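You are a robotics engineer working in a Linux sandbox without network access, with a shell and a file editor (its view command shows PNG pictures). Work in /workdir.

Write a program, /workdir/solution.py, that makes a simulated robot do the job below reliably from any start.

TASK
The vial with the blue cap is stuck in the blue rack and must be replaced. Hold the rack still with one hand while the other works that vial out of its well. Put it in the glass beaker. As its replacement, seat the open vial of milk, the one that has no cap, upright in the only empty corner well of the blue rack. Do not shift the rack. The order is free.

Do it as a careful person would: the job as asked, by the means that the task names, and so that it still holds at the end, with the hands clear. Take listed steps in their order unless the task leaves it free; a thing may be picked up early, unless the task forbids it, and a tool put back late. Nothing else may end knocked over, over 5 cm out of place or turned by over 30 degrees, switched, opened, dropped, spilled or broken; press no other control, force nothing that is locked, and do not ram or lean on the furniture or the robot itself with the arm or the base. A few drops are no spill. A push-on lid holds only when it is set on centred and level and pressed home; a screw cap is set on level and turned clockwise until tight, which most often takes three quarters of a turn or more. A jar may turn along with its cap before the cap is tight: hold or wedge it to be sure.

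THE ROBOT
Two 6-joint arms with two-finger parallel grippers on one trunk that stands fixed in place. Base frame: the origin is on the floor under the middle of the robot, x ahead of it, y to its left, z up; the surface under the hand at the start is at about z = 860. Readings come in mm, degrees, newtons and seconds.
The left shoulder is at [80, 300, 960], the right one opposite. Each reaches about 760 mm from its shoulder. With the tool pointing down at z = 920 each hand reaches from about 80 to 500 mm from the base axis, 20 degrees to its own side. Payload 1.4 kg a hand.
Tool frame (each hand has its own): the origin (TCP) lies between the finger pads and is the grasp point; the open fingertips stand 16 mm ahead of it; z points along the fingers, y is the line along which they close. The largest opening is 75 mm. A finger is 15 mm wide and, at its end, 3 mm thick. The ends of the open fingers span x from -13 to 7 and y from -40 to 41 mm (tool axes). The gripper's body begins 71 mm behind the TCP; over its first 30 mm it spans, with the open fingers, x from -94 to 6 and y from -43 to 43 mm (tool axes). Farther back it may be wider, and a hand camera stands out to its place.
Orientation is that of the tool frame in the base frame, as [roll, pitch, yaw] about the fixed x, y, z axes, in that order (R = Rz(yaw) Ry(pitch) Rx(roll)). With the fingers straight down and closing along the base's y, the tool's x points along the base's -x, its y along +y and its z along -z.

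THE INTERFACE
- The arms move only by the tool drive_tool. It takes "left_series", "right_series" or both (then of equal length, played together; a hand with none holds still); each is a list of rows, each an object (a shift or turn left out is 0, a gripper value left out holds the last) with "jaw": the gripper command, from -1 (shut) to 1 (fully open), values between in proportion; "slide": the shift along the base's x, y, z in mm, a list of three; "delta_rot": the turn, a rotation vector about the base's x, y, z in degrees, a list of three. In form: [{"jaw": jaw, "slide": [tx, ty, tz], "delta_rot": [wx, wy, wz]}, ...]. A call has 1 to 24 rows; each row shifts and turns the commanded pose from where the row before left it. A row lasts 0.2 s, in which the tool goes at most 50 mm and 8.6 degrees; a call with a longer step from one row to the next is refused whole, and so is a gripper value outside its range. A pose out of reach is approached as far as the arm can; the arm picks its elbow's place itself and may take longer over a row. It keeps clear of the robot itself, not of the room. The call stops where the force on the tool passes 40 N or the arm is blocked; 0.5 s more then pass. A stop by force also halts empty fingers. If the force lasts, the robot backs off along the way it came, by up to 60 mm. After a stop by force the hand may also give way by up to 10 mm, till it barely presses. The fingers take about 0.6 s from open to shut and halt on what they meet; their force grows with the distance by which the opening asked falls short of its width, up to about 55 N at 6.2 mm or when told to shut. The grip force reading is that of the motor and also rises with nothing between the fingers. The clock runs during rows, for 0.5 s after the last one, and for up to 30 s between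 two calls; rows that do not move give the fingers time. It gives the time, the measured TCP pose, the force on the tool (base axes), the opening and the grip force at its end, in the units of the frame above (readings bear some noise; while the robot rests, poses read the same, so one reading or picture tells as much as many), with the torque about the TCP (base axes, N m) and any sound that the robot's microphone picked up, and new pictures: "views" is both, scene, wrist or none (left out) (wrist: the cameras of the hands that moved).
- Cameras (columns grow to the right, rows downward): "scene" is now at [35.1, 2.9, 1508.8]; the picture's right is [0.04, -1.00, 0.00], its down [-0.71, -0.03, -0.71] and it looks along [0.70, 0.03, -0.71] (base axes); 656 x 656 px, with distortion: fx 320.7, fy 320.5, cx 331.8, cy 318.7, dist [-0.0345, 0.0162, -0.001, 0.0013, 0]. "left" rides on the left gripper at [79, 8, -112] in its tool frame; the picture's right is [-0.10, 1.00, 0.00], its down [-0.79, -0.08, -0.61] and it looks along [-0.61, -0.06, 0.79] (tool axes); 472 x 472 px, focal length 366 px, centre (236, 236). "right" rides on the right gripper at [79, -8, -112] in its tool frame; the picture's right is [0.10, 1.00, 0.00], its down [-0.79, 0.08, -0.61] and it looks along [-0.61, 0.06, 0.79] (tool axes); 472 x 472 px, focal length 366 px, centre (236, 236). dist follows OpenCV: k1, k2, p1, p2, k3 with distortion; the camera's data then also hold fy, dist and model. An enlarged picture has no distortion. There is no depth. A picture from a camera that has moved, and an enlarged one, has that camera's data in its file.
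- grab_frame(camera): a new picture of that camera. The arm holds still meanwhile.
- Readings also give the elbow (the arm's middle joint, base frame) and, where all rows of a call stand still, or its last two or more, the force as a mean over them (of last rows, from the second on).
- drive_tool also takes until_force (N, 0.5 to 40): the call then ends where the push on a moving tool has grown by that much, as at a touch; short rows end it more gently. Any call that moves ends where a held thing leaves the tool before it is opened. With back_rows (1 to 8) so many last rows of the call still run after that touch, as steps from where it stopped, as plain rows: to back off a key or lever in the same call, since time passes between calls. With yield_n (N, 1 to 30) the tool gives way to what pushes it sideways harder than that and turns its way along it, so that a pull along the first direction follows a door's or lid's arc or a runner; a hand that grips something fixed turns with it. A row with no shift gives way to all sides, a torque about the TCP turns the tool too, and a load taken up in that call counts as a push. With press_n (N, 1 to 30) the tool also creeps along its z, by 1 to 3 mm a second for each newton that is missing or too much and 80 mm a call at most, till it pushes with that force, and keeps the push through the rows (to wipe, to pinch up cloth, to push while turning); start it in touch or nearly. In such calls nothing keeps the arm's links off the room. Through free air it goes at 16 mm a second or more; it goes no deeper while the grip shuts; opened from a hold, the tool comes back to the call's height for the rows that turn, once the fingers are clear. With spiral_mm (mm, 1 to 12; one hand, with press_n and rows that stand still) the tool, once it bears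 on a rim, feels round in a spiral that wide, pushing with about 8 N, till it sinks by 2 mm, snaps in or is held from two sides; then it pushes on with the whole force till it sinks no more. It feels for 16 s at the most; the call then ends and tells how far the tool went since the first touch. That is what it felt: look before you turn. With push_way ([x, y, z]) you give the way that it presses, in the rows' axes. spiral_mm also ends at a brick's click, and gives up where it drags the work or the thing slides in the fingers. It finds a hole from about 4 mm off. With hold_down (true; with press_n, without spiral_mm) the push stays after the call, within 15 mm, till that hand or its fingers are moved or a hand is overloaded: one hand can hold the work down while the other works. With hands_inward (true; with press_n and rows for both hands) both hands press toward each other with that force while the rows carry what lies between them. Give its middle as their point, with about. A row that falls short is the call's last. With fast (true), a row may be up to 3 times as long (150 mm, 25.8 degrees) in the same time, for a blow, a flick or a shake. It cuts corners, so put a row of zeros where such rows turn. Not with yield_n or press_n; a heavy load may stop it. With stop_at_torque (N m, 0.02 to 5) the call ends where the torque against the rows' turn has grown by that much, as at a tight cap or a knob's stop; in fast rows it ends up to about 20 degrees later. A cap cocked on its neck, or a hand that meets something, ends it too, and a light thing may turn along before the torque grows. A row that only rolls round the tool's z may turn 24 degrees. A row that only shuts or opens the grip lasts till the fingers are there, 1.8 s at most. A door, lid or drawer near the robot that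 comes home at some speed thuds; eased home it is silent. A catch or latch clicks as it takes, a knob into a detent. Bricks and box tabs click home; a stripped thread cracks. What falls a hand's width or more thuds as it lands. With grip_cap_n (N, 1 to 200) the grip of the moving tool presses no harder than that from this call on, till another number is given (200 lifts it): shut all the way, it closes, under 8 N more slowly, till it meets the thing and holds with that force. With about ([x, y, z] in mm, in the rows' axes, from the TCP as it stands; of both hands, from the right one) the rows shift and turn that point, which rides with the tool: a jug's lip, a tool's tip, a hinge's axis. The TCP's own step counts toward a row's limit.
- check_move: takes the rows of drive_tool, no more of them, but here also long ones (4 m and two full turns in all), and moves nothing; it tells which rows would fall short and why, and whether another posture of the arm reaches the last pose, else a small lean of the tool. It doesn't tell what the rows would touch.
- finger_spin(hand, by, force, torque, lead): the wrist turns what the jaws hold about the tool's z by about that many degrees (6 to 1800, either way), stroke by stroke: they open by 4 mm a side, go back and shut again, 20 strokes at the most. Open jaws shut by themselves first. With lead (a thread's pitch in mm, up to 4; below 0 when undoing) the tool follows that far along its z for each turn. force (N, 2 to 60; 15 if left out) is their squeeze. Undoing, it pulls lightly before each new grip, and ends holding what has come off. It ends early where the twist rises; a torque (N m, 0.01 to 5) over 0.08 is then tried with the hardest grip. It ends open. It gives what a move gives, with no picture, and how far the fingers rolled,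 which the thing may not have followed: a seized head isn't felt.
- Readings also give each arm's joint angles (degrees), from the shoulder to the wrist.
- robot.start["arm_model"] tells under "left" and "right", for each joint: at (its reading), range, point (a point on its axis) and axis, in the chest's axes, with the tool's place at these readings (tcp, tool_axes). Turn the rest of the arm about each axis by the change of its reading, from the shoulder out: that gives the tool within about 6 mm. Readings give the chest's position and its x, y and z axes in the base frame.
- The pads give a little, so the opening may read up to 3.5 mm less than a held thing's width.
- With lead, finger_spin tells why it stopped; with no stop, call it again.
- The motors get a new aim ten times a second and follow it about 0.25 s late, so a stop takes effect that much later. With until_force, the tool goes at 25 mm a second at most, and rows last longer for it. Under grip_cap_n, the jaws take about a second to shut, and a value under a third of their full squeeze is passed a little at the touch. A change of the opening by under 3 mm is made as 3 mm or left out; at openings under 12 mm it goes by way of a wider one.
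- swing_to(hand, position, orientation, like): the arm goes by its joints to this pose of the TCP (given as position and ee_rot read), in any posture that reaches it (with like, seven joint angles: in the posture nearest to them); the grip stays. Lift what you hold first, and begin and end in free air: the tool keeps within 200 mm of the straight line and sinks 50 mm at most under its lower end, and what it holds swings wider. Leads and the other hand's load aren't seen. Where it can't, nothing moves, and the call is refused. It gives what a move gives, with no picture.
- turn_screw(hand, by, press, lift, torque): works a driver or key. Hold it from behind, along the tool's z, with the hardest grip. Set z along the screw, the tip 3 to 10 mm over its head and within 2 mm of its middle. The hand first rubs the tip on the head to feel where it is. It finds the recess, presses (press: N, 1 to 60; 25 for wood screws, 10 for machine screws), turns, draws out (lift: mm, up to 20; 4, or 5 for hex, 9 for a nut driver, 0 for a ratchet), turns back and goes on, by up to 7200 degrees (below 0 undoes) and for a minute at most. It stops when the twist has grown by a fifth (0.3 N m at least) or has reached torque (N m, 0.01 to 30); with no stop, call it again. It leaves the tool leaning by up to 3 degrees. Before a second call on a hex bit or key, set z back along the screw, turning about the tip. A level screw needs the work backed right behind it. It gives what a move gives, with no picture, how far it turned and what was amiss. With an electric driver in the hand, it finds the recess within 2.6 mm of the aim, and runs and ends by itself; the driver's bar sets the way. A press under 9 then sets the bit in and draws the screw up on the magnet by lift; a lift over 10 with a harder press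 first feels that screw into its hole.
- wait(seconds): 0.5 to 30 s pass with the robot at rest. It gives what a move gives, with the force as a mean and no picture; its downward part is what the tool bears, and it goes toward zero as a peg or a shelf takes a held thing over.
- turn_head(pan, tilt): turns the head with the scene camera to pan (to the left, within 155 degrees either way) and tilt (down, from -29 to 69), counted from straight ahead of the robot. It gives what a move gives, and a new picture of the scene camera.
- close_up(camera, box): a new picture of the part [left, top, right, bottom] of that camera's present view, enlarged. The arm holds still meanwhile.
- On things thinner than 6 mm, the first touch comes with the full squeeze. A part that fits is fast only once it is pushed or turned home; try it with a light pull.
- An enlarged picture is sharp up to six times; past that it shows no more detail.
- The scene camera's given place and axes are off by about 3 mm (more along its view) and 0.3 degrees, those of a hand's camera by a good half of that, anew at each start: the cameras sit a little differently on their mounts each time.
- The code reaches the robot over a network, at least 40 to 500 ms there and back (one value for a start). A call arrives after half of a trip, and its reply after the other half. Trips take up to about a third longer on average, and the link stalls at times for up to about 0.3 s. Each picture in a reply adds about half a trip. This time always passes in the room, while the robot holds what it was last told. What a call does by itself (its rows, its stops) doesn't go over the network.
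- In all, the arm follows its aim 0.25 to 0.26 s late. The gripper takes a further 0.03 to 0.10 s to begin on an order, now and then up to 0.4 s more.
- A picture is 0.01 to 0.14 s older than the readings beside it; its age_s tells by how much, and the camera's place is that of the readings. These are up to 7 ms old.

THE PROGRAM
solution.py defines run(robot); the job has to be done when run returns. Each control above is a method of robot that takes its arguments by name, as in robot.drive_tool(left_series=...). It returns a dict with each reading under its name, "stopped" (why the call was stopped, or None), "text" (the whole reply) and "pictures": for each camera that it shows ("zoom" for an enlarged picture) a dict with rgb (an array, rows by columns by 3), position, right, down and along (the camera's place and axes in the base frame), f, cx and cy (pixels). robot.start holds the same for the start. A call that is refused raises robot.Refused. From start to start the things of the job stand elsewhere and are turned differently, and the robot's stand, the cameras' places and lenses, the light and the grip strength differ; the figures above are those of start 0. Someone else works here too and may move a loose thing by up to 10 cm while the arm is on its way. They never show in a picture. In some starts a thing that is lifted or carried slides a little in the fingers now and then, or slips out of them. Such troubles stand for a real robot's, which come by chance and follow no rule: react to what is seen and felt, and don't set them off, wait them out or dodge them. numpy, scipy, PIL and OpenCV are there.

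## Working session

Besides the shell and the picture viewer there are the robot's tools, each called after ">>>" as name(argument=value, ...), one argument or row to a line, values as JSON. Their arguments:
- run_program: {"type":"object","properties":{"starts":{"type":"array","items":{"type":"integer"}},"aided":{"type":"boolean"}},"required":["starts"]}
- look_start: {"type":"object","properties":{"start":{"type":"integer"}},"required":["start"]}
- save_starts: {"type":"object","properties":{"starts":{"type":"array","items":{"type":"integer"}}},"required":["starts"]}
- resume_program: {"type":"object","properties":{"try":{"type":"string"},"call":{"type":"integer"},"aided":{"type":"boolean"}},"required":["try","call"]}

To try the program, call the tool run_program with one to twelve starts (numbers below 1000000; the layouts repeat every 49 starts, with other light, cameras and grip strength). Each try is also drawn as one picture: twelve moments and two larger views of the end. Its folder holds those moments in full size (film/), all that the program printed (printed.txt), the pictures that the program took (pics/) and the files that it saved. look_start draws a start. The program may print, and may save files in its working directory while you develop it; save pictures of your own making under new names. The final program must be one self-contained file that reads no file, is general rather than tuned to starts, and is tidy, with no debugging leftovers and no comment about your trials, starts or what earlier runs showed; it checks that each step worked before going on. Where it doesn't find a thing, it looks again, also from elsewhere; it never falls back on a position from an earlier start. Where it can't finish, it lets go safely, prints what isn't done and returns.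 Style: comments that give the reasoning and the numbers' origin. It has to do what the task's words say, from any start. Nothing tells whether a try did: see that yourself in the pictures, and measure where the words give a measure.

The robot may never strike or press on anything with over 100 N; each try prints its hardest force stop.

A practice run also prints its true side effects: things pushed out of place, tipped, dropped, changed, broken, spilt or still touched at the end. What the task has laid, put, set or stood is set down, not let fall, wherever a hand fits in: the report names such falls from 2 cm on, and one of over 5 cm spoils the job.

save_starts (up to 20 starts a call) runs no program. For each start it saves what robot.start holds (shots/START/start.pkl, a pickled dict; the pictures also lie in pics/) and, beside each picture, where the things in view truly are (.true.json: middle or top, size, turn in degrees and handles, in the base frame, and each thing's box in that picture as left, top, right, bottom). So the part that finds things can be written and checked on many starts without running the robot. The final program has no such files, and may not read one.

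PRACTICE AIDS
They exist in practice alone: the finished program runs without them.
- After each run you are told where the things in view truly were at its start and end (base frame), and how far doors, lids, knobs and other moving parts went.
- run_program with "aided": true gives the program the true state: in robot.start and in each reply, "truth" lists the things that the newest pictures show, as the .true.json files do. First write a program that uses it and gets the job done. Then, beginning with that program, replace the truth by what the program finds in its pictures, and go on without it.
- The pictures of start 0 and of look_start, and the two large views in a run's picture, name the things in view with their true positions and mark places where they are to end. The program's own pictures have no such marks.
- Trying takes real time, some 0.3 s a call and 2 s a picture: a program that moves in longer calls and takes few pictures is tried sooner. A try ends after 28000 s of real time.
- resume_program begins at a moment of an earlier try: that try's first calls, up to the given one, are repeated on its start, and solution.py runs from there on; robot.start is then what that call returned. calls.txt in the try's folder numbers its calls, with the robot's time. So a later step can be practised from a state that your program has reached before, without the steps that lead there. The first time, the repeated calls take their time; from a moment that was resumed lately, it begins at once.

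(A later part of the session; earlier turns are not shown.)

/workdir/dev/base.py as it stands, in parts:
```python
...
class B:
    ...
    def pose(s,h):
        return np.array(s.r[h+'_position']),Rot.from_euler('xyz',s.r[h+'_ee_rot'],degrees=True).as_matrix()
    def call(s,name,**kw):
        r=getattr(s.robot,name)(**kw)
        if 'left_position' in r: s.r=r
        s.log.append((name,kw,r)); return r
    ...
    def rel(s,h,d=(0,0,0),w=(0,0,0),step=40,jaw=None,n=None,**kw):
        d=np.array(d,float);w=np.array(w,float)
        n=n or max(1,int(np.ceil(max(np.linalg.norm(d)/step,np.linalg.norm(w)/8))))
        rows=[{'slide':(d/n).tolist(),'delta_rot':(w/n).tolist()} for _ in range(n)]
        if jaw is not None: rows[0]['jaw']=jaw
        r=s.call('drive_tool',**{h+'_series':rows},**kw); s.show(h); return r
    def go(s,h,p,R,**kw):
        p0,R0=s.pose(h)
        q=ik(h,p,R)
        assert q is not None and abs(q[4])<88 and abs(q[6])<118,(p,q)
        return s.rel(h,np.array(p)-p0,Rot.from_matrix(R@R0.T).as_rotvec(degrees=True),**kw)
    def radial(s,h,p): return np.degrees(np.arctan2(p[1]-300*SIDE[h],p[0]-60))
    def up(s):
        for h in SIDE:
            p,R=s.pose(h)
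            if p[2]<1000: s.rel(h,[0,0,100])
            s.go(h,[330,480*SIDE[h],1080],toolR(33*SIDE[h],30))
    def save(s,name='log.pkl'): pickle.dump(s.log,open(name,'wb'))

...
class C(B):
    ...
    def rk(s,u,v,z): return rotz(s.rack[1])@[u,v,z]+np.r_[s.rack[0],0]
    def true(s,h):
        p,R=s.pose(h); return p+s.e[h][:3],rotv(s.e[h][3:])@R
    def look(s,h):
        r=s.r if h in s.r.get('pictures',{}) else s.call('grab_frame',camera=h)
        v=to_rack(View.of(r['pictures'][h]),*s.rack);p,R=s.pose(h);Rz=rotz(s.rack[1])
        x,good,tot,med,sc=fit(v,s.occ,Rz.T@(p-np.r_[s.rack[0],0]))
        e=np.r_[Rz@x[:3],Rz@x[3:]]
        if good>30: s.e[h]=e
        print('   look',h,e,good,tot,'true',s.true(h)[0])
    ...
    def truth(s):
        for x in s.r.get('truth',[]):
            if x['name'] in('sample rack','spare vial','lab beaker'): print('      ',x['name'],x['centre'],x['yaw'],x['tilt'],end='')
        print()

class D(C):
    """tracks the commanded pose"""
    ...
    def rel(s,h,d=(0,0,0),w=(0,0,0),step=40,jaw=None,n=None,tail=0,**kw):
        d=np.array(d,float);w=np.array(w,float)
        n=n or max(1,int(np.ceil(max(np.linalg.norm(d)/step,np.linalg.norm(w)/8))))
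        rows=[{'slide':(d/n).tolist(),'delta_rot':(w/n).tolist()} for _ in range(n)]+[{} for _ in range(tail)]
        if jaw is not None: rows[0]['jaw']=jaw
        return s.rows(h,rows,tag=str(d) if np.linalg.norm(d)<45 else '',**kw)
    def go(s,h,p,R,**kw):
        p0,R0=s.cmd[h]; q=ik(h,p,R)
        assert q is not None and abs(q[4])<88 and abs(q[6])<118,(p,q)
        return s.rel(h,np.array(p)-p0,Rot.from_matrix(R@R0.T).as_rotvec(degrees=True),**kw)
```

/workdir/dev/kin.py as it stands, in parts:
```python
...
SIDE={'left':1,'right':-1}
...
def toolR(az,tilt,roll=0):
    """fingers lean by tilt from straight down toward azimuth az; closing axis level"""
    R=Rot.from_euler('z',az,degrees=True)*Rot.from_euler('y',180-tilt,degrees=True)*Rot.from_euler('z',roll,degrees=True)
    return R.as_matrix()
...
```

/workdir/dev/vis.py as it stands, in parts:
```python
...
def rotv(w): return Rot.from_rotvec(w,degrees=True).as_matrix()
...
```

```bash
cd /workdir; cut -c1-170 runs/010_start11/printed.txt | sed 's/gap.*//'
```

```text
  1.3 l  [306.1 300.4 982.5] err [-1.7  0.4 -3. ] dq [-0.1  0.4  0.3  0.1  0.   0. ] F [-0.1, -0.8, -3.7] M [0.01, -0.1, 0.01] 
  3.5 l  [ 328.   478.9 1077.1] err [-2.  -1.1 -2.9] dq [ 0.2  0.1  0.3  0.4  0.4 -0.2] F [-2.4, -1.4, -5.3] M [0.03, 0.0, 0.04] 
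  5.0 r  [ 400.3 -295.2  981.7] err [ 2.1  1.9 -3.4] dq [ 0.3  0.9 -0.4 -0.   0.   0.2] F [-5.8, -0.6, -3.4] M [-0.01, -0.03, 0.07] 
  7.1 r  [ 329.4 -479.7 1076. ] err [-0.6  0.3 -4. ] dq [ 0.1  0.1  0.7 -0.3  0.3 -0. ] F [-0.4, 0.4, -0.5] M [-0.07, -0.02, -0.03] 
 10.2 l  [ 598.2  154.1 1061.9] err [-1.8  4.1  1.9] dq [-0.3 -1.5  2.2 -1.1  0.2  0.2] F [-11.6, 3.3, -6.5] M [-0.03, -0.12, 0.01] 
 12.1 l wait [ 598.5  153.9 1063.5] err [-1.5  3.9  3.5] dq [-0.3 -1.5  2.  -1.1  0.2  0.2] F [-7.6, 2.3, -4.4] M [-0.03, -0.08, 0.03] 
 13.9 l wait [ 598.5  153.8 1063.6] err [-1.5  3.8  3.6] dq [-0.3 -1.5  2.  -1.1  0.2  0.2] F [-7.3, 2.6, -4.8] M [-0.04, -0.05, 0.03] 
 15.8 l wait [ 598.6  153.8 1063.7] err [-1.4  3.8  3.7] dq [-0.3 -1.5  1.9 -1.1  0.2  0.2] F [-8.5, 2.4, -4.9] M [-0.03, -0.09, 0.03] 
   look left [ -0.9   4.2 -10.1   1.5   4.    1.5] 0 0 true [ 598.6  153.8 1063.7]
 17.7 l [  0.   0. -40.] [ 599.   153.6 1009.9] err [ -1.    3.6 -10.1] dq [-0.3  0.8  0.1  0.7  0.2  0.2] F [11.9, -2.8, 3.2] M [0.07, 0.11, 0.06] 
   look left [ -0.2   3.1 -10.2   1.7   0.5   0.3] 16 19 true [ 599.   153.6 1009.9]
 19.2 l [0. 0. 0.] [ 599.1  153.6 1009.9] err [ -0.9   3.6 -10.1] dq [-0.3  0.8  0.1  0.6  0.2  0.2] F [8.1, -2.9, 2.4] M [0.0, 0.08, 0.06] 
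 20.3 l [0. 0. 0.] [ 599.1  153.6 1009.9] err [ -0.9   3.6 -10.1] dq [-0.3  0.8  0.1  0.6  0.1  0.2] F [7.0, -2.0, 2.2] M [0.03, 0.08, 0.05] 
 23.1 l wait [ 599.1  153.6 1010.1] err [-0.9  3.6 -9.9] dq [-0.3  0.8  0.1  0.6  0.1  0.2] F [7.1, -1.8, 1.8] M [0.01, 0.09, 0.07] 
 24.2 l [0. 0. 2.] [ 598.9  153.4 1011.3] err [ -1.1   3.4 -10.7] dq [-0.3  0.6  0.8  0.1  0.2  0.2] F [2.2, -0.1, -2.5] M [0.01, -0.04, 0.03] 
 25.3 l [0. 0. 2.] [ 600.1  152.3 1016.5] err [ 0.1  2.3 -7.5] dq [-0.2  0.4  0.7 -0.3  0.2  0.2] F [4.5, -0.6, 0.2] M [0.0, 0.04, 0.03] 
 26.3 l [0. 0. 2.] [ 600.4  152.2 1019.4] err [ 0.4  2.2 -6.6] dq [-0.2  0.2  0.8 -0.5  0.2  0.2] F [-2.0, 0.8, -2.1] M [0.03, -0.04, 0.03] 
 27.4 l [0. 0. 2.] [ 600.2  152.5 1022.7] err [ 0.2  2.5 -5.3] dq [-0.2  0.1  0.9 -0.6  0.2  0.2] F [-2.8, 0.9, -2.8] M [-0.02, -0.03, 0.03] 
 28.5 l [0. 0. 2.] [ 600.   151.8 1027. ] err [ 0.   1.8 -3. ] dq [-0.1 -0.   0.7 -0.4  0.2  0.2] F [-6.1, 2.7, -4.6] M [0.02, -0.06, 0.02] 
   look left [ -1.3   4.5 -11.6   1.7   4.6   1.6] 0 0 true [ 600.   151.8 1027. ]
 30.2 l [ 0.  0. -2.] [ 600.1  151.8 1027.4] err [ 0.1  1.8 -0.6] dq [-0.1  0.  -0.   0.1  0.2  0.2] F [2.6, -1.0, 1.8] M [0.05, 0.0, 0.02] 
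 31.5 l [ 0.  0. -2.] [ 600.   151.5 1024.9] err [ 0.   1.5 -1.1] dq [-0.1  0.2 -0.3  0.4  0.2  0.2] F [4.9, -0.1, 2.7] M [0.02, 0.04, 0.03] 
 32.6 l [ 0.  0. -2.] [ 599.8  151.  1020.6] err [-0.2  1.  -3.4] dq [-0.   0.4 -0.2  0.4  0.2  0.2] F [4.9, -0.9, 2.3] M [0.06, 0.09, 0.01] 
 33.8 l [ 0.  0. -2.] [ 599.7  151.4 1018.1] err [-0.3  1.4 -3.9] dq [-0.1  0.5 -0.3  0.6  0.2  0.2] F [5.6, -1.0, 2.9] M [0.01, 0.07, 0.01] 
 34.9 l [ 0.  0. -2.] [ 599.6  151.3 1013.2] err [-0.4  1.3 -6.8] dq [-0.1  0.5  0.1  0.3  0.2  0.2] F [11.7, -2.5, 3.4] M [0.04, 0.07, -0.02] 
   look left [ 0.6  2.7 -9.8  1.6  0.7  0.2] 15 16 true [ 599.6  151.3 1013.2]
 36.7 l [2. 0. 0.] [ 599.5  152.  1012.4] err [-2.5  2.  -7.6] dq [-0.1  0.   1.1 -0.1  0.2  0.2] F [-0.9, 0.0, -1.0] M [0.04, 0.04, 0.02] 
 37.8 l [2. 0. 0.] [ 601.4  151.2 1017.7] err [-2.6  1.2 -2.3] dq [ 0.  -0.7  1.4 -0.5  0.3  0.3] F [0.8, 0.0, -0.7] M [-0.02, -0.07, 0.03] 
 38.9 l [2. 0. 0.] [ 604.6  151.6 1024.3] err [-1.4  1.6  4.3] dq [-0.  -1.1  1.3 -0.8  0.2  0.3] F [-10.8, 2.6, -4.0] M [-0.05, -0.08, 0.03] 
 40.0 l [2. 0. 0.] [ 607.   150.9 1024.1] err [-1.   0.9  4.1] dq [ 0.  -0.9  1.  -0.7  0.2  0.3] F [-3.7, 1.2, -1.0] M [0.01, -0.02, 0.05] 
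 41.0 l [2. 0. 0.] [ 608.9  150.6 1024.2] err [-1.1  0.6  4.2] dq [-0.  -1.   1.1 -0.7  0.3  0.3] F [-8.5, 2.4, -4.4] M [0.0, -0.07, 0.03] 
   look left [ -1.6   3.  -11.7   1.6   4.7   1. ] 0 0 true [ 608.9  150.6 1024.2]
 42.8 l [-2.  0.  0.] [ 608.9  150.4 1024.7] err [0.9 0.4 4.7] dq [ 0.  -0.4 -0.1 -0.3  0.2  0.2] F [3.2, -1.6, 2.4] M [-0.05, 0.01, 0.06] 
 43.9 l [-2.  0.  0.] [ 605.2  151.2 1014.9] err [-0.8  1.2 -5.1] dq [-0.   0.3  0.4  0.1  0.2  0.2] F [5.4, -1.2, 2.7] M [0.04, 0.06, 0.04] 
 45.0 l [-2.  0.  0.] [ 603.3  151.2 1011.8] err [-0.7  1.2 -8.2] dq [-0.1  0.6  0.3  0.1  0.2  0.3] F [8.5, -2.7, 2.6] M [0.04, 0.07, 0.03] 
 46.0 l [-2.  0.  0.] [ 601.6  151.3 1012.5] err [-0.4  1.3 -7.5] dq [-0.1  0.5  0.2  0.1  0.1  0.2] F [7.8, -1.8, 2.8] M [0.01, 0.09, 0.02] 
 47.1 l [-2.  0.  0.] [ 600.1  151.1 1013. ] err [ 0.1  1.1 -7. ] dq [-0.1  0.8 -0.2  0.4  0.1  0.2] F [6.4, -2.4, 2.7] M [0.02, 0.07, 0.02] 
   look left [ 0.8  3.4 -9.9  1.7  0.8  0.4] 15 16 true [ 600.1  151.1 1013. ]
 48.9 l [0. 2. 0.] [ 599.2  153.4 1012.4] err [-0.8  1.4 -7.6] dq [-0.1  0.5  0.3  0.2  0.2  0.2] F [10.4, -2.8, 3.7] M [0.03, 0.1, 0.07] 
 50.0 l [0. 2. 0.] [ 599.1  153.8 1013.2] err [-0.9 -0.2 -6.8] dq [0.  0.4 0.3 0.2 0.2 0.3] F [10.5, -3.3, 4.6] M [0.03, 0.11, 0.05] 
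 51.2 l [0. 2. 0.] [ 599.2  155.  1012.7] err [-0.8 -1.  -7.3] dq [ 0.2  0.7 -0.   0.3  0.4  0.4] F [5.3, -2.4, 2.4] M [0.02, 0.05, 0.08] 
 52.2 l [0. 2. 0.] [ 599.3  157.  1012.8] err [-0.7 -1.  -7.2] dq [0.2 0.7 0.  0.3 0.3 0.4] F [4.7, -1.3, 1.8] M [0.02, 0.05, 0.05] 
 53.3 l [0. 2. 0.] [ 599.6  159.2 1012.7] err [-0.4 -0.8 -7.3] dq [ 0.2  0.8 -0.1  0.3  0.3  0.4] F [6.2, -2.4, 2.4] M [0.01, 0.07, 0.04] 
   look left [-1.   1.2 -9.   1.5  0.3  0. ] 16 19 true [ 599.6  159.2 1012.7]
 55.1 l [ 0. -2.  0.] [ 599.1  158.6 1013.5] err [-0.9  0.6 -6.5] dq [-0.1  0.5  0.2  0.2  0.1  0.2] F [7.6, -3.0, 1.5] M [0.02, 0.01, 0.03] 
 56.3 l [ 0. -2.  0.] [ 598.9  157.8 1012.8] err [-1.1  1.8 -7.2] dq [-0.1  0.3  0.6  0.1  0.1  0.1] F [7.4, -2.2, 4.4] M [0.09, 0.1, 0.0] 
 57.3 l [ 0. -2.  0.] [ 598.3  155.7 1012.6] err [-1.7  1.7 -7.4] dq [-0.2  0.1  0.9  0.  -0.1 -0. ] F [-0.4, 0.2, -1.8] M [-0.03, 0.01, -0.03] 
 58.4 l [ 0. -2.  0.] [ 598.2  153.9 1012.9] err [-1.8  1.9 -7.1] dq [-0.2 -0.   1.1 -0.2 -0.2 -0.2] F [1.3, 1.2, 0.1] M [0.0, 0.01, -0.06] 
 59.5 l [ 0. -2.  0.] [ 598.8  151.  1016.6] err [-1.2  1.  -3.4] dq [-0.1 -0.2  0.9 -0.3 -0.2 -0.1] F [-4.0, 1.5, -2.0] M [0.0, 0.02, -0.06] 
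   look left [  0.8   3.  -10.1   0.8  -0.2  -0.2] 14 14 true [ 598.8  151.  1016.6]
 62.9 l dither [ 599.4  149.2 1016.9] err [-0.6 -0.8 -3.1] dq [ 0.1  0.2  0.1  0.1 -0.1  0.1] F [-3.1, 2.3, -2.1] M [0.0, -0.06, -0.03] 
 65.6 l dither [ 599.8  150.1 1015.9] err [-0.2  0.1 -4.1] dq [-0.   0.1  0.5 -0.3 -0.   0.1] F [-3.2, 0.6, -2.0] M [-0.05, -0.03, 0.01] 
 68.2 l dither [ 599.6  149.5 1016.5] err [-0.4 -0.5 -3.5] dq [ 0.1  0.1  0.5 -0.3 -0.   0.1] F [0.3, -0.3, -2.7] M [-0.01, -0.04, -0.02] 
   look left [-0.2  3.1 -9.8  0.7 -0.3 -0.3] 13 14 true [ 599.6  149.5 1016.5]
 70.1 l [ 0.  0. 40.] [ 599.2  150.1 1066.4] err [-0.8  0.1  6.4] dq [-0.  -1.3  1.4 -1.2 -0.   0.1] F [-10.2, 1.6, -5.8] M [-0.04, -0.04, -0.03] 
 71.2 l [  0.   0. -40.] [ 597.7  149.2 1006.7] err [ -2.3  -0.8 -13.3] dq [ 0.2  0.6  1.3 -0.3  0.1  0.2] F [11.1, -2.8, 3.1] M [0.0, 0.11, -0.04] 
 72.3 l [-40.   0.   0.] [ 557.   149.3 1015.2] err [-3.  -0.7 -4.8] dq [ 0.2 -0.4  1.3 -0.5 -0.   0.1] F [8.6, -1.9, 2.5] M [0.0, 0.12, -0.08] 
 73.4 l [40.  0.  0.] [ 595.8  146.9 1025.2] err [-4.2 -3.1  5.2] dq [ 0.5 -1.6  1.8 -1.   0.5  0.6] F [-11.6, 2.7, -4.4] M [-0.02, -0.1, 0.12] 
 75.0 l [ 0.  0. 40.] [ 598.7  148.6 1065.7] err [-1.3 -1.4  5.7] dq [ 0.3 -0.6  0.  -0.1  0.4  0.5] F [-13.2, 3.7, -6.5] M [-0.01, -0.11, 0.07] 
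 76.8 l [  0.   0. -40.] [ 599.1  149.2 1015.2] err [-0.9 -0.8 -4.8] dq [ 0.2  0.5 -0.2  0.5  0.4  0.5] F [6.4, -1.5, 4.1] M [0.08, 0.06, 0.0] 
 78.5 l [-40.   0.   0.] [ 560.3  148.7 1014.2] err [ 0.3 -1.3 -5.8] dq [ 0.1  0.9 -0.5  0.6 -0.1  0.1] F [8.2, -1.4, 2.4] M [0.01, 0.07, -0.03] 
 80.2 l [40.  0.  0.] [ 597.8  148.7 1023.1] err [-2.2 -1.3  3.1] dq [ 0.3 -1.1  1.5 -1.   0.5  0.6] F [-7.1, 1.3, -3.8] M [0.01, -0.09, 0.08] 
 83.1 l [ 0.  0. 40.] [ 599.6  149.3 1064.2] err [-0.4 -0.7  4.2] dq [ 0.2 -0.8  0.8 -0.7  0.4  0.4] F [-10.2, 3.0, -6.1] M [-0.02, -0.11, 0.02] 
 86.0 l [  0.   0. -40.] [ 598.7  150.3 1013.4] err [-1.3  0.3 -6.6] dq [0.1 0.4 0.4 0.1 0.3 0.4] F [6.7, -2.6, 2.9] M [0.05, 0.04, 0.04] 
 88.9 l [-40.   0.   0.] [ 560.3  151.  1013.8] err [ 0.3  1.  -6.2] dq [-0.2  0.8 -0.3  0.5 -0.3 -0.1] F [5.6, -1.3, 2.6] M [0.03, 0.07, -0.05] 
 91.8 l [40.  0.  0.] [ 597.3  150.1 1024. ] err [-2.7  0.1  4. ] dq [ 0.1 -1.3  1.5 -0.9  0.3  0.4] F [-11.8, 2.4, -4.3] M [-0.01, -0.11, 0.03] 
```

```bash
cd /workdir; cat >> dev/base.py <<'E'
    def to(s,h,p,R,n=1,tol=1.2,**kw):
        p=np.array(p,float)
        s.go(h,p-s.e[h][:3],rotv(-s.e[h][3:])@R,**kw)
        for i in range(n-1):
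            d=p-s.true(h)[0]
            if np.linalg.norm(d)<tol: break
            kw.pop('step',None); s.rel(h,d*0.6,n=3,**kw)
E
cat > solution.py <<'E'
import sys; sys.path.insert(0,'/workdir/dev')
from base import *
def run(robot):
    b=D(robot); b.up()
    g=b.rk(23,-69,962); RL=toolR(b.radial('left',g),20)
    b.to('left',g+[0,0,70],RL,views='wrist'); b.look('left')
    b.to('left',g+[0,0,25],RL,step=10,views='wrist'); b.look('left')
    b.to('left',g+[0,0,2],RL,n=3,step=4,views='wrist'); b.look('left'); print(g)
    b.rel('left',jaw=-1,views='both'); b.look('left'); b.truth()
    for i in range(14):
        b.rel('left',[0,0,6],n=2,tail=2,views='wrist'); b.truth()
        if b.r['stopped']: break
    b.save()
E
```

```text
(no output)
```

>>> run_program(
  starts=[11],
  aided=true,
)

```text
start 11: the program ran to its end; ended at 47 s after 24 calls; force stops 0; side effects: spare vial/cap is still touched; picture: runs/011_start11/film.png
truly, at the start (base frame, mm): sample rack middle [526.0, 164.0, 903.0], turned -93.0 degrees; lab beaker middle [521.0, -163.0, 907.0], turned -88.0 degrees; spare vial middle [439.0, -78.0, 898.0], turned 169.0 degrees; sample vial middle [465.0, 328.0, 923.0], turned -3.0 degrees; vial cap middle [465.0, 328.0, 958.0], turned -3.0 degrees; vial cap middle [456.0, 144.0, 958.0], turned -3.0 degrees; sample vial middle [600.0, 276.0, 923.0], turned -3.0 degrees; sample vial middle [603.0, 322.0, 923.0], turned -3.0 degrees; sample vial middle [598.0, 230.0, 923.0], turned -3.0 degrees; vial cap middle [600.0, 276.0, 958.0], turned -3.0 degrees; vial cap middle [603.0, 322.0, 958.0], turned -3.0 degrees; vial cap middle [598.0, 230.0, 958.0], turned -3.0 degrees; sample vial middle [596.0, 184.0, 923.0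], turned -3.0 degrees; vial cap middle [596.0, 184.0, 958.0], turned -3.0 degrees; mixer switch middle [648.0, -90.0, 896.0], turned to 0.0 degrees (shut 0.0, open 60.0); sample vial middle [594.0, 138.0, 923.0], turned -3.0 degrees
truly, at the end (base frame, mm): sample rack middle [526.0, 164.0, 903.0], turned -93.0 degrees; spare vial middle [457.0, 143.0, 1014.0], turned -3.0 degrees; lab beaker middle [521.0, -163.0, 907.0], turned -88.0 degrees; spare vial middle [439.0, -78.0, 898.0], turned 169.0 degrees; vial cap middle [456.0, 143.0, 1049.0], turned -3.0 degrees; vial cap middle [594.0, 138.0, 958.0], turned -3.0 degrees; vial cap middle [592.0, 92.0, 958.0], turned -3.0 degrees; vial cap middle [596.0, 184.0, 958.0], turned -3.0 degrees; vial cap middle [590.0, 46.0, 958.0], turned -3.0 degrees; vial cap middle [598.0, 230.0, 958.0], turned -3.0 degrees; sample vial middle [594.0, 138.0, 923.0], turned -3.0 degrees; sample vial middle [592.0, 92.0, 923.0], turned -3.0 degrees; sample vial middle [596.0, 184.0, 923.0], turned -3.0 degrees; vial cap middle [465.0, 328.0, 958.0], turned -3.0 degrees; sample vial middle [590.0, 46.0, 923.0], turned -3.0 degrees; sample vial middle [598.0, 230.0, 923.0], turned -3.0 degrees
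truly, parts that move: mixer switch turns from 0 (shut) to 60 (open) degrees: 0 at the start, 0 to 0 on the way, 0 at the end; right bay front latch turns from 0 (shut) to 90 (open) degrees: 90 at the start, 90 to 90 on the way, 90 at the end; right bench drawer slides from 0 (shut) to 360 (open) mm: 0 at the start, 0 to 0 on the way, 0 at the end; count button slides from 0 (shut) to 3 (open) mm: -0 at the start, -0 to -0 on the way, -0 at the end
21.0, -163.0, 907.0] -88.0 0       spare vial [439.0, -78.0, 898.0] 169.0 0
 35.9 l [0. 0. 6.] [ 454.2  139.5 1024.1] err [-0.5  1.9  0.3] dq [-0.2 -0.6  1.  -0.6 -0.2 -0.2] F [-4.4, 1.2, -2.3] M [-0.01, -0.05, -0.01] gap 38.8 54.9 
       sample rack [526.0, 164.0, 903.0] -93.0 0       spare vial [456.0, 143.0, 976.0] -3.0 1       lab beaker [521.0, -163.0, 907.0] -88.0 0       spare vial [439.0, -78.0, 898.0] 169.0 0
 37.8 l [0. 0. 6.] [ 453.7  139.6 1029.7] err [-1.   2.  -0.1] dq [-0.2 -0.7  1.1 -0.6 -0.2 -0.2] F [-5.1, 2.4, -4.7] M [-0.02, -0.04, -0.03] gap 38.8 54.8 
       sample rack [526.0, 164.0, 903.0] -93.0 0       spare vial [456.0, 143.0, 982.0] -3.0 1       lab beaker [521.0, -163.0, 907.0] -88.0 0       spare vial [439.0, -78.0, 898.0] 169.0 0
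 39.6 l [0. 0. 6.] [ 454.   139.1 1037. ] err [-0.7  1.5  1.2] dq [-0.1 -0.7  0.9 -0.6 -0.2 -0.1] F [-4.4, 2.4, -3.3] M [-0.04, -0.03, -0.01] gap 38.8 55.1 
       sample rack [526.0, 164.0, 903.0] -93.0 0       spare vial [456.0, 143.0, 989.0] -3.0 1       lab beaker [521.0, -163.0, 907.0] -88.0 0       spare vial [439.0, -78.0, 898.0] 169.0 0
 41.5 l [0. 0. 6.] [ 453.7  139.4 1042.7] err [-1.   1.8  0.9] dq [-0.2 -0.7  0.9 -0.4 -0.2 -0.2] F [-4.6, 1.9, -3.0] M [-0.03, -0.04, 0.01] gap 38.8 55.0 
       sample rack [526.0, 164.0, 903.0] -93.0 0       spare vial [456.0, 143.0, 995.0] -3.0 1       lab beaker [521.0, -163.0, 907.0] -88.0 0       spare vial [439.0, -78.0, 898.0] 169.0 0
 43.4 l [0. 0. 6.] [ 454.3  138.5 1049.8] err [-0.4  0.9  2. ] dq [-0.1 -0.4  0.2 -0.2 -0.1 -0.1] F [-2.5, 1.5, -1.7] M [0.02, 0.01, -0.01] gap 38.8 55.1 
       sample rack [526.0, 164.0, 903.0] -93.0 0       spare vial [457.0, 143.0, 1002.0] -3.0 1       lab beaker [521.0, -163.0, 907.0] -88.0 0       spare vial [439.0, -78.0, 898.0] 169.0 0
 45.2 l [0. 0. 6.] [ 454.7  138.9 1054.9] err [-0.   1.3  1.1] dq [-0.2 -0.4  0.5 -0.3 -0.2 -0.2] F [-5.2, 2.3, -3.4] M [-0.01, -0.01, -0.01] gap 38.8 55.0 
       sample rack [526.0, 164.0, 903.0] -93.0 0       spare vial [457.0, 143.0, 1007.0] -3.0 1       lab beaker [521.0, -163.0, 907.0] -88.0 0       spare vial [439.0, -78.0, 898.0] 169.0 0
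 47.1 l [0. 0. 6.] [ 454.9  138.7 1061.6] err [0.2 1.1 1.8] dq [-0.2 -0.4  0.2 -0.2 -0.2 -0.2] F [-5.1, 2.2, -3.8] M [0.0, -0.03, -0.01] gap 38.8 54.4 
       sample rack [526.0, 164.0, 903.0] -93.0 0       spare vial [457.0, 143.0, 1014.0] -3.0 1       lab beaker [521.0, -163.0, 907.0] -88.0 0       spare vial [439.0, -78.0, 898.0] 169.0 0
```

```bash
cd /workdir; sed 's/lab beaker.*//' runs/011_start11/printed.txt | cut -c1-190 | tail -n +5
```

```text
 10.0 l  [ 454.9  147.6 1032.7] err [-1.   3.   0.7] dq [-0.3 -1.3  2.  -1.2  0.1  0.3] F [-6.4, 2.4, -4.1] M [-0.02, -0.1, 0.04] gap 75.0 0.1 
   look left [ 0.7  4.  -6.9  0.9  1.9 -0.4] 192 381 true [ 455.6  151.6 1025.8]
 12.2 l [ -0.7  -4.  -38.1] [455.3 142.9 990.7] err [ 0.2  2.3 -3.2] dq [-0.3  0.7 -0.5  0.7 -0.1 -0.4] F [8.5, -3.4, 3.5] M [0.06, 0.08, -0.02] gap 75.0 0.1 
   look left [ 1.8  5.4 -7.9  0.9  2.  -0.5] 152 346 true [457.1 148.3 982.8]
 14.8 l [ -1.1  -1.3 -21.9] [453.4 141.3 968. ] err [-0.7  2.  -3.9] dq [-0.2  0.4  0.2  0.1 -0.2 -0.5] F [5.6, -2.2, 2.3] M [0.02, 0.06, -0.07] gap 75.0 0.0 
 16.5 l [ 0.4 -1.2  2.4] [453.7 140.1 969.4] err [-0.8  2.  -4.9] dq [-0.3  0.2  0.7 -0.4 -0.3 -0.5] F [-1.3, 1.9, -2.7] M [-0.03, -0.03, -0.08] gap 75.0 0.1 
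 18.1 l [ 0.2 -0.5  1.5] [454.1 138.9 971.2] err [-0.6  1.3 -4.6] dq [-0.2  0.1  0.9 -0.6 -0.3 -0.4] F [-2.1, 0.3, -0.9] M [-0.02, -0.05, -0.02] gap 75.0 0.1 
   look left [ 2.1  5.4 -8.2  0.8  1.9 -0.4] 126 327 true [456.2 144.3 963. ]
[455.9 144.6 962. ]
 20.6 l [0. 0. 0.] [453.9 138.9 972.4] err [-0.8  1.3 -3.4] dq [-0.2  0.1  0.7 -0.4 -0.2 -0.2] F [3.1, -1.2, 0.2] M [0.01, -0.01, 0.0] gap 38.8 54.9 
   look left [ 2.   5.1 -8.1  1.   2.1 -0.6] 132 327 true [455.9 144.  964.3]
       sample rack [526.0, 164.0, 903.0] -93.0 0       spare vial [456.0, 144.0, 924.0] -3.0 0       
 22.9 l [0. 0. 6.] [453.3 139.1 975.9] err [-1.4  1.5 -5.9] dq [-0.1 -0.1  1.3 -0.8 -0.2 -0.2] F [-0.7, 0.4, -2.7] M [0.02, -0.06, -0.04] gap 38.8 55.5 
       sample rack [526.0, 164.0, 903.0] -93.0 0       spare vial [455.0, 144.0, 927.0] -3.0 0       
 24.8 l [0. 0. 6.] [454.7 138.5 987.9] err [-0.   0.9  0.1] dq [-0.1 -0.1  0.2 -0.1 -0.1 -0.1] F [-3.5, 2.3, -1.8] M [-0.08, -0.03, -0.05] gap 38.8 54.9 
       sample rack [526.0, 164.0, 903.0] -93.0 0       spare vial [457.0, 143.0, 940.0] -3.0 1       
 26.7 l [0. 0. 6.] [454.8 138.5 994.9] err [0.1 0.9 1.1] dq [-0.1 -0.3  0.2 -0.2 -0.1 -0.1] F [-3.9, 1.3, -2.1] M [0.0, -0.07, -0.01] gap 38.8 54.8 
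       sample rack [526.0, 164.0, 903.0] -93.0 0       spare vial [457.0, 143.0, 947.0] -3.0 1       
 28.5 l [0. 0. 6.] [ 454.5  138.7 1000.3] err [-0.2  1.1  0.5] dq [-0.2 -0.4  0.4 -0.3 -0.1 -0.1] F [-4.5, 1.9, -2.7] M [0.0, -0.05, -0.04] gap 38.8 55.1 
       sample rack [526.0, 164.0, 903.0] -93.0 0       spare vial [456.0, 143.0, 952.0] -3.0 1       
 30.4 l [0. 0. 6.] [ 453.5  138.9 1005.6] err [-1.2  1.3 -0.2] dq [-0.1 -0.6  0.9 -0.5 -0.1 -0.1] F [-5.5, 2.4, -3.3] M [0.03, -0.07, -0.03] gap 38.8 54.7 
       sample rack [526.0, 164.0, 903.0] -93.0 0       spare vial [455.0, 144.0, 958.0] -3.0 1       
 32.2 l [0. 0. 6.] [ 453.2  139.1 1011.9] err [-1.5  1.5  0.1] dq [-0.2 -0.7  1.  -0.5 -0.1 -0.1] F [-4.3, 1.5, -1.1] M [0.0, 0.0, -0.03] gap 38.8 54.8 
       sample rack [526.0, 164.0, 903.0] -93.0 0       spare vial [455.0, 144.0, 964.0] -3.0 1       
 34.1 l [0. 0. 6.] [ 453.5  139.  1017.4] err [-1.2  1.4 -0.4] dq [-0.1 -0.6  1.2 -0.7 -0.1 -0.1] F [-4.2, 2.4, -2.7] M [0.0, -0.05, -0.02] gap 38.8 54.9 
       sample rack [526.0, 164.0, 903.0] -93.0 0       spare vial [456.0, 144.0, 969.0] -3.0 1       
 35.9 l [0. 0. 6.] [ 454.2  139.5 1024.1] err [-0.5  1.9  0.3] dq [-0.2 -0.6  1.  -0.6 -0.2 -0.2] F [-4.4, 1.2, -2.3] M [-0.01, -0.05, -0.01] gap 38.8 54.9 
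       sample rack [526.0, 164.0, 903.0] -93.0 0       spare vial [456.0, 143.0, 976.0] -3.0 1       
 37.8 l [0. 0. 6.] [ 453.7  139.6 1029.7] err [-1.   2.  -0.1] dq [-0.2 -0.7  1.1 -0.6 -0.2 -0.2] F [-5.1, 2.4, -4.7] M [-0.02, -0.04, -0.03] gap 38.8 54.8 
       sample rack [526.0, 164.0, 903.0] -93.0 0       spare vial [456.0, 143.0, 982.0] -3.0 1       
 39.6 l [0. 0. 6.] [ 454.   139.1 1037. ] err [-0.7  1.5  1.2] dq [-0.1 -0.7  0.9 -0.6 -0.2 -0.1] F [-4.4, 2.4, -3.3] M [-0.04, -0.03, -0.01] gap 38.8 55.1 
       sample rack [526.0, 164.0, 903.0] -93.0 0       spare vial [456.0, 143.0, 989.0] -3.0 1       
 41.5 l [0. 0. 6.] [ 453.7  139.4 1042.7] err [-1.   1.8  0.9] dq [-0.2 -0.7  0.9 -0.4 -0.2 -0.2] F [-4.6, 1.9, -3.0] M [-0.03, -0.04, 0.01] gap 38.8 55.0 
       sample rack [526.0, 164.0, 903.0] -93.0 0       spare vial [456.0, 143.0, 995.0] -3.0 1       
 43.4 l [0. 0. 6.] [ 454.3  138.5 1049.8] err [-0.4  0.9  2. ] dq [-0.1 -0.4  0.2 -0.2 -0.1 -0.1] F [-2.5, 1.5, -1.7] M [0.02, 0.01, -0.01] gap 38.8 55.1 
       sample rack [526.0, 164.0, 903.0] -93.0 0       spare vial [457.0, 143.0, 1002.0] -3.0 1       
 45.2 l [0. 0. 6.] [ 454.7  138.9 1054.9] err [-0.   1.3  1.1] dq [-0.2 -0.4  0.5 -0.3 -0.2 -0.2] F [-5.2, 2.3, -3.4] M [-0.01, -0.01, -0.01] gap 38.8 55.0 
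       sample rack [526.0, 164.0, 903.0] -93.0 0       spare vial [457.0, 143.0, 1007.0] -3.0 1       
 47.1 l [0. 0. 6.] [ 454.9  138.7 1061.6] err [0.2 1.1 1.8] dq [-0.2 -0.4  0.2 -0.2 -0.2 -0.2] F [-5.1, 2.2, -3.8] M [0.0, -0.03, -0.01] gap 38.8 54.4 
       sample rack [526.0, 164.0, 903.0] -93.0 0       spare vial [457.0, 143.0, 1014.0] -3.0 1       
```

```bash
cd /workdir; ls . dev runs; cat dev/base.py | wc -l
```

```text
.:
dev
pics
runs
shots
solution.py
start0

dev:
__pycache__
a.png
b.png
base.py
cat.py
kin.py
lay.py
m1.png
m2.png
m3.png
m4.png
mont.py
t1.py
t2.py
t3.py
tab.py
vis.py

runs:
002_start1
005_start0
006_start0
007_start11
008_start11
009_start11
010_start11
011_start11
90
```

```bash
cd /workdir; cat > solution.py <<'E'
import sys; sys.path.insert(0,'/workdir/dev')
from base import *
def run(robot):
    b=D(robot); 
    rows={}
    for h in SIDE:
        p,R=b.pose(h); up=np.array([0,0,max(0,985-p[2])]); d=np.array([300,480*SIDE[h],1080])-p-up
        w=Rot.from_matrix(toolR(37*SIDE[h],30)@R.T).as_rotvec(degrees=True)
        rows[h+'_series']=[{'slide':(up/3).tolist()}]*3+[{'slide':(d/8).tolist(),'delta_rot':(w/8).tolist()}]*8
    b.call('drive_tool',**rows)
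    b.call('turn_head',pan=0,tilt=48)
    b.call('close_up',camera='scene',box=[130,200,400,470])
    b.call('close_up',camera='scene',box=[290,215,520,445])
E
```

```text
(no output)
```

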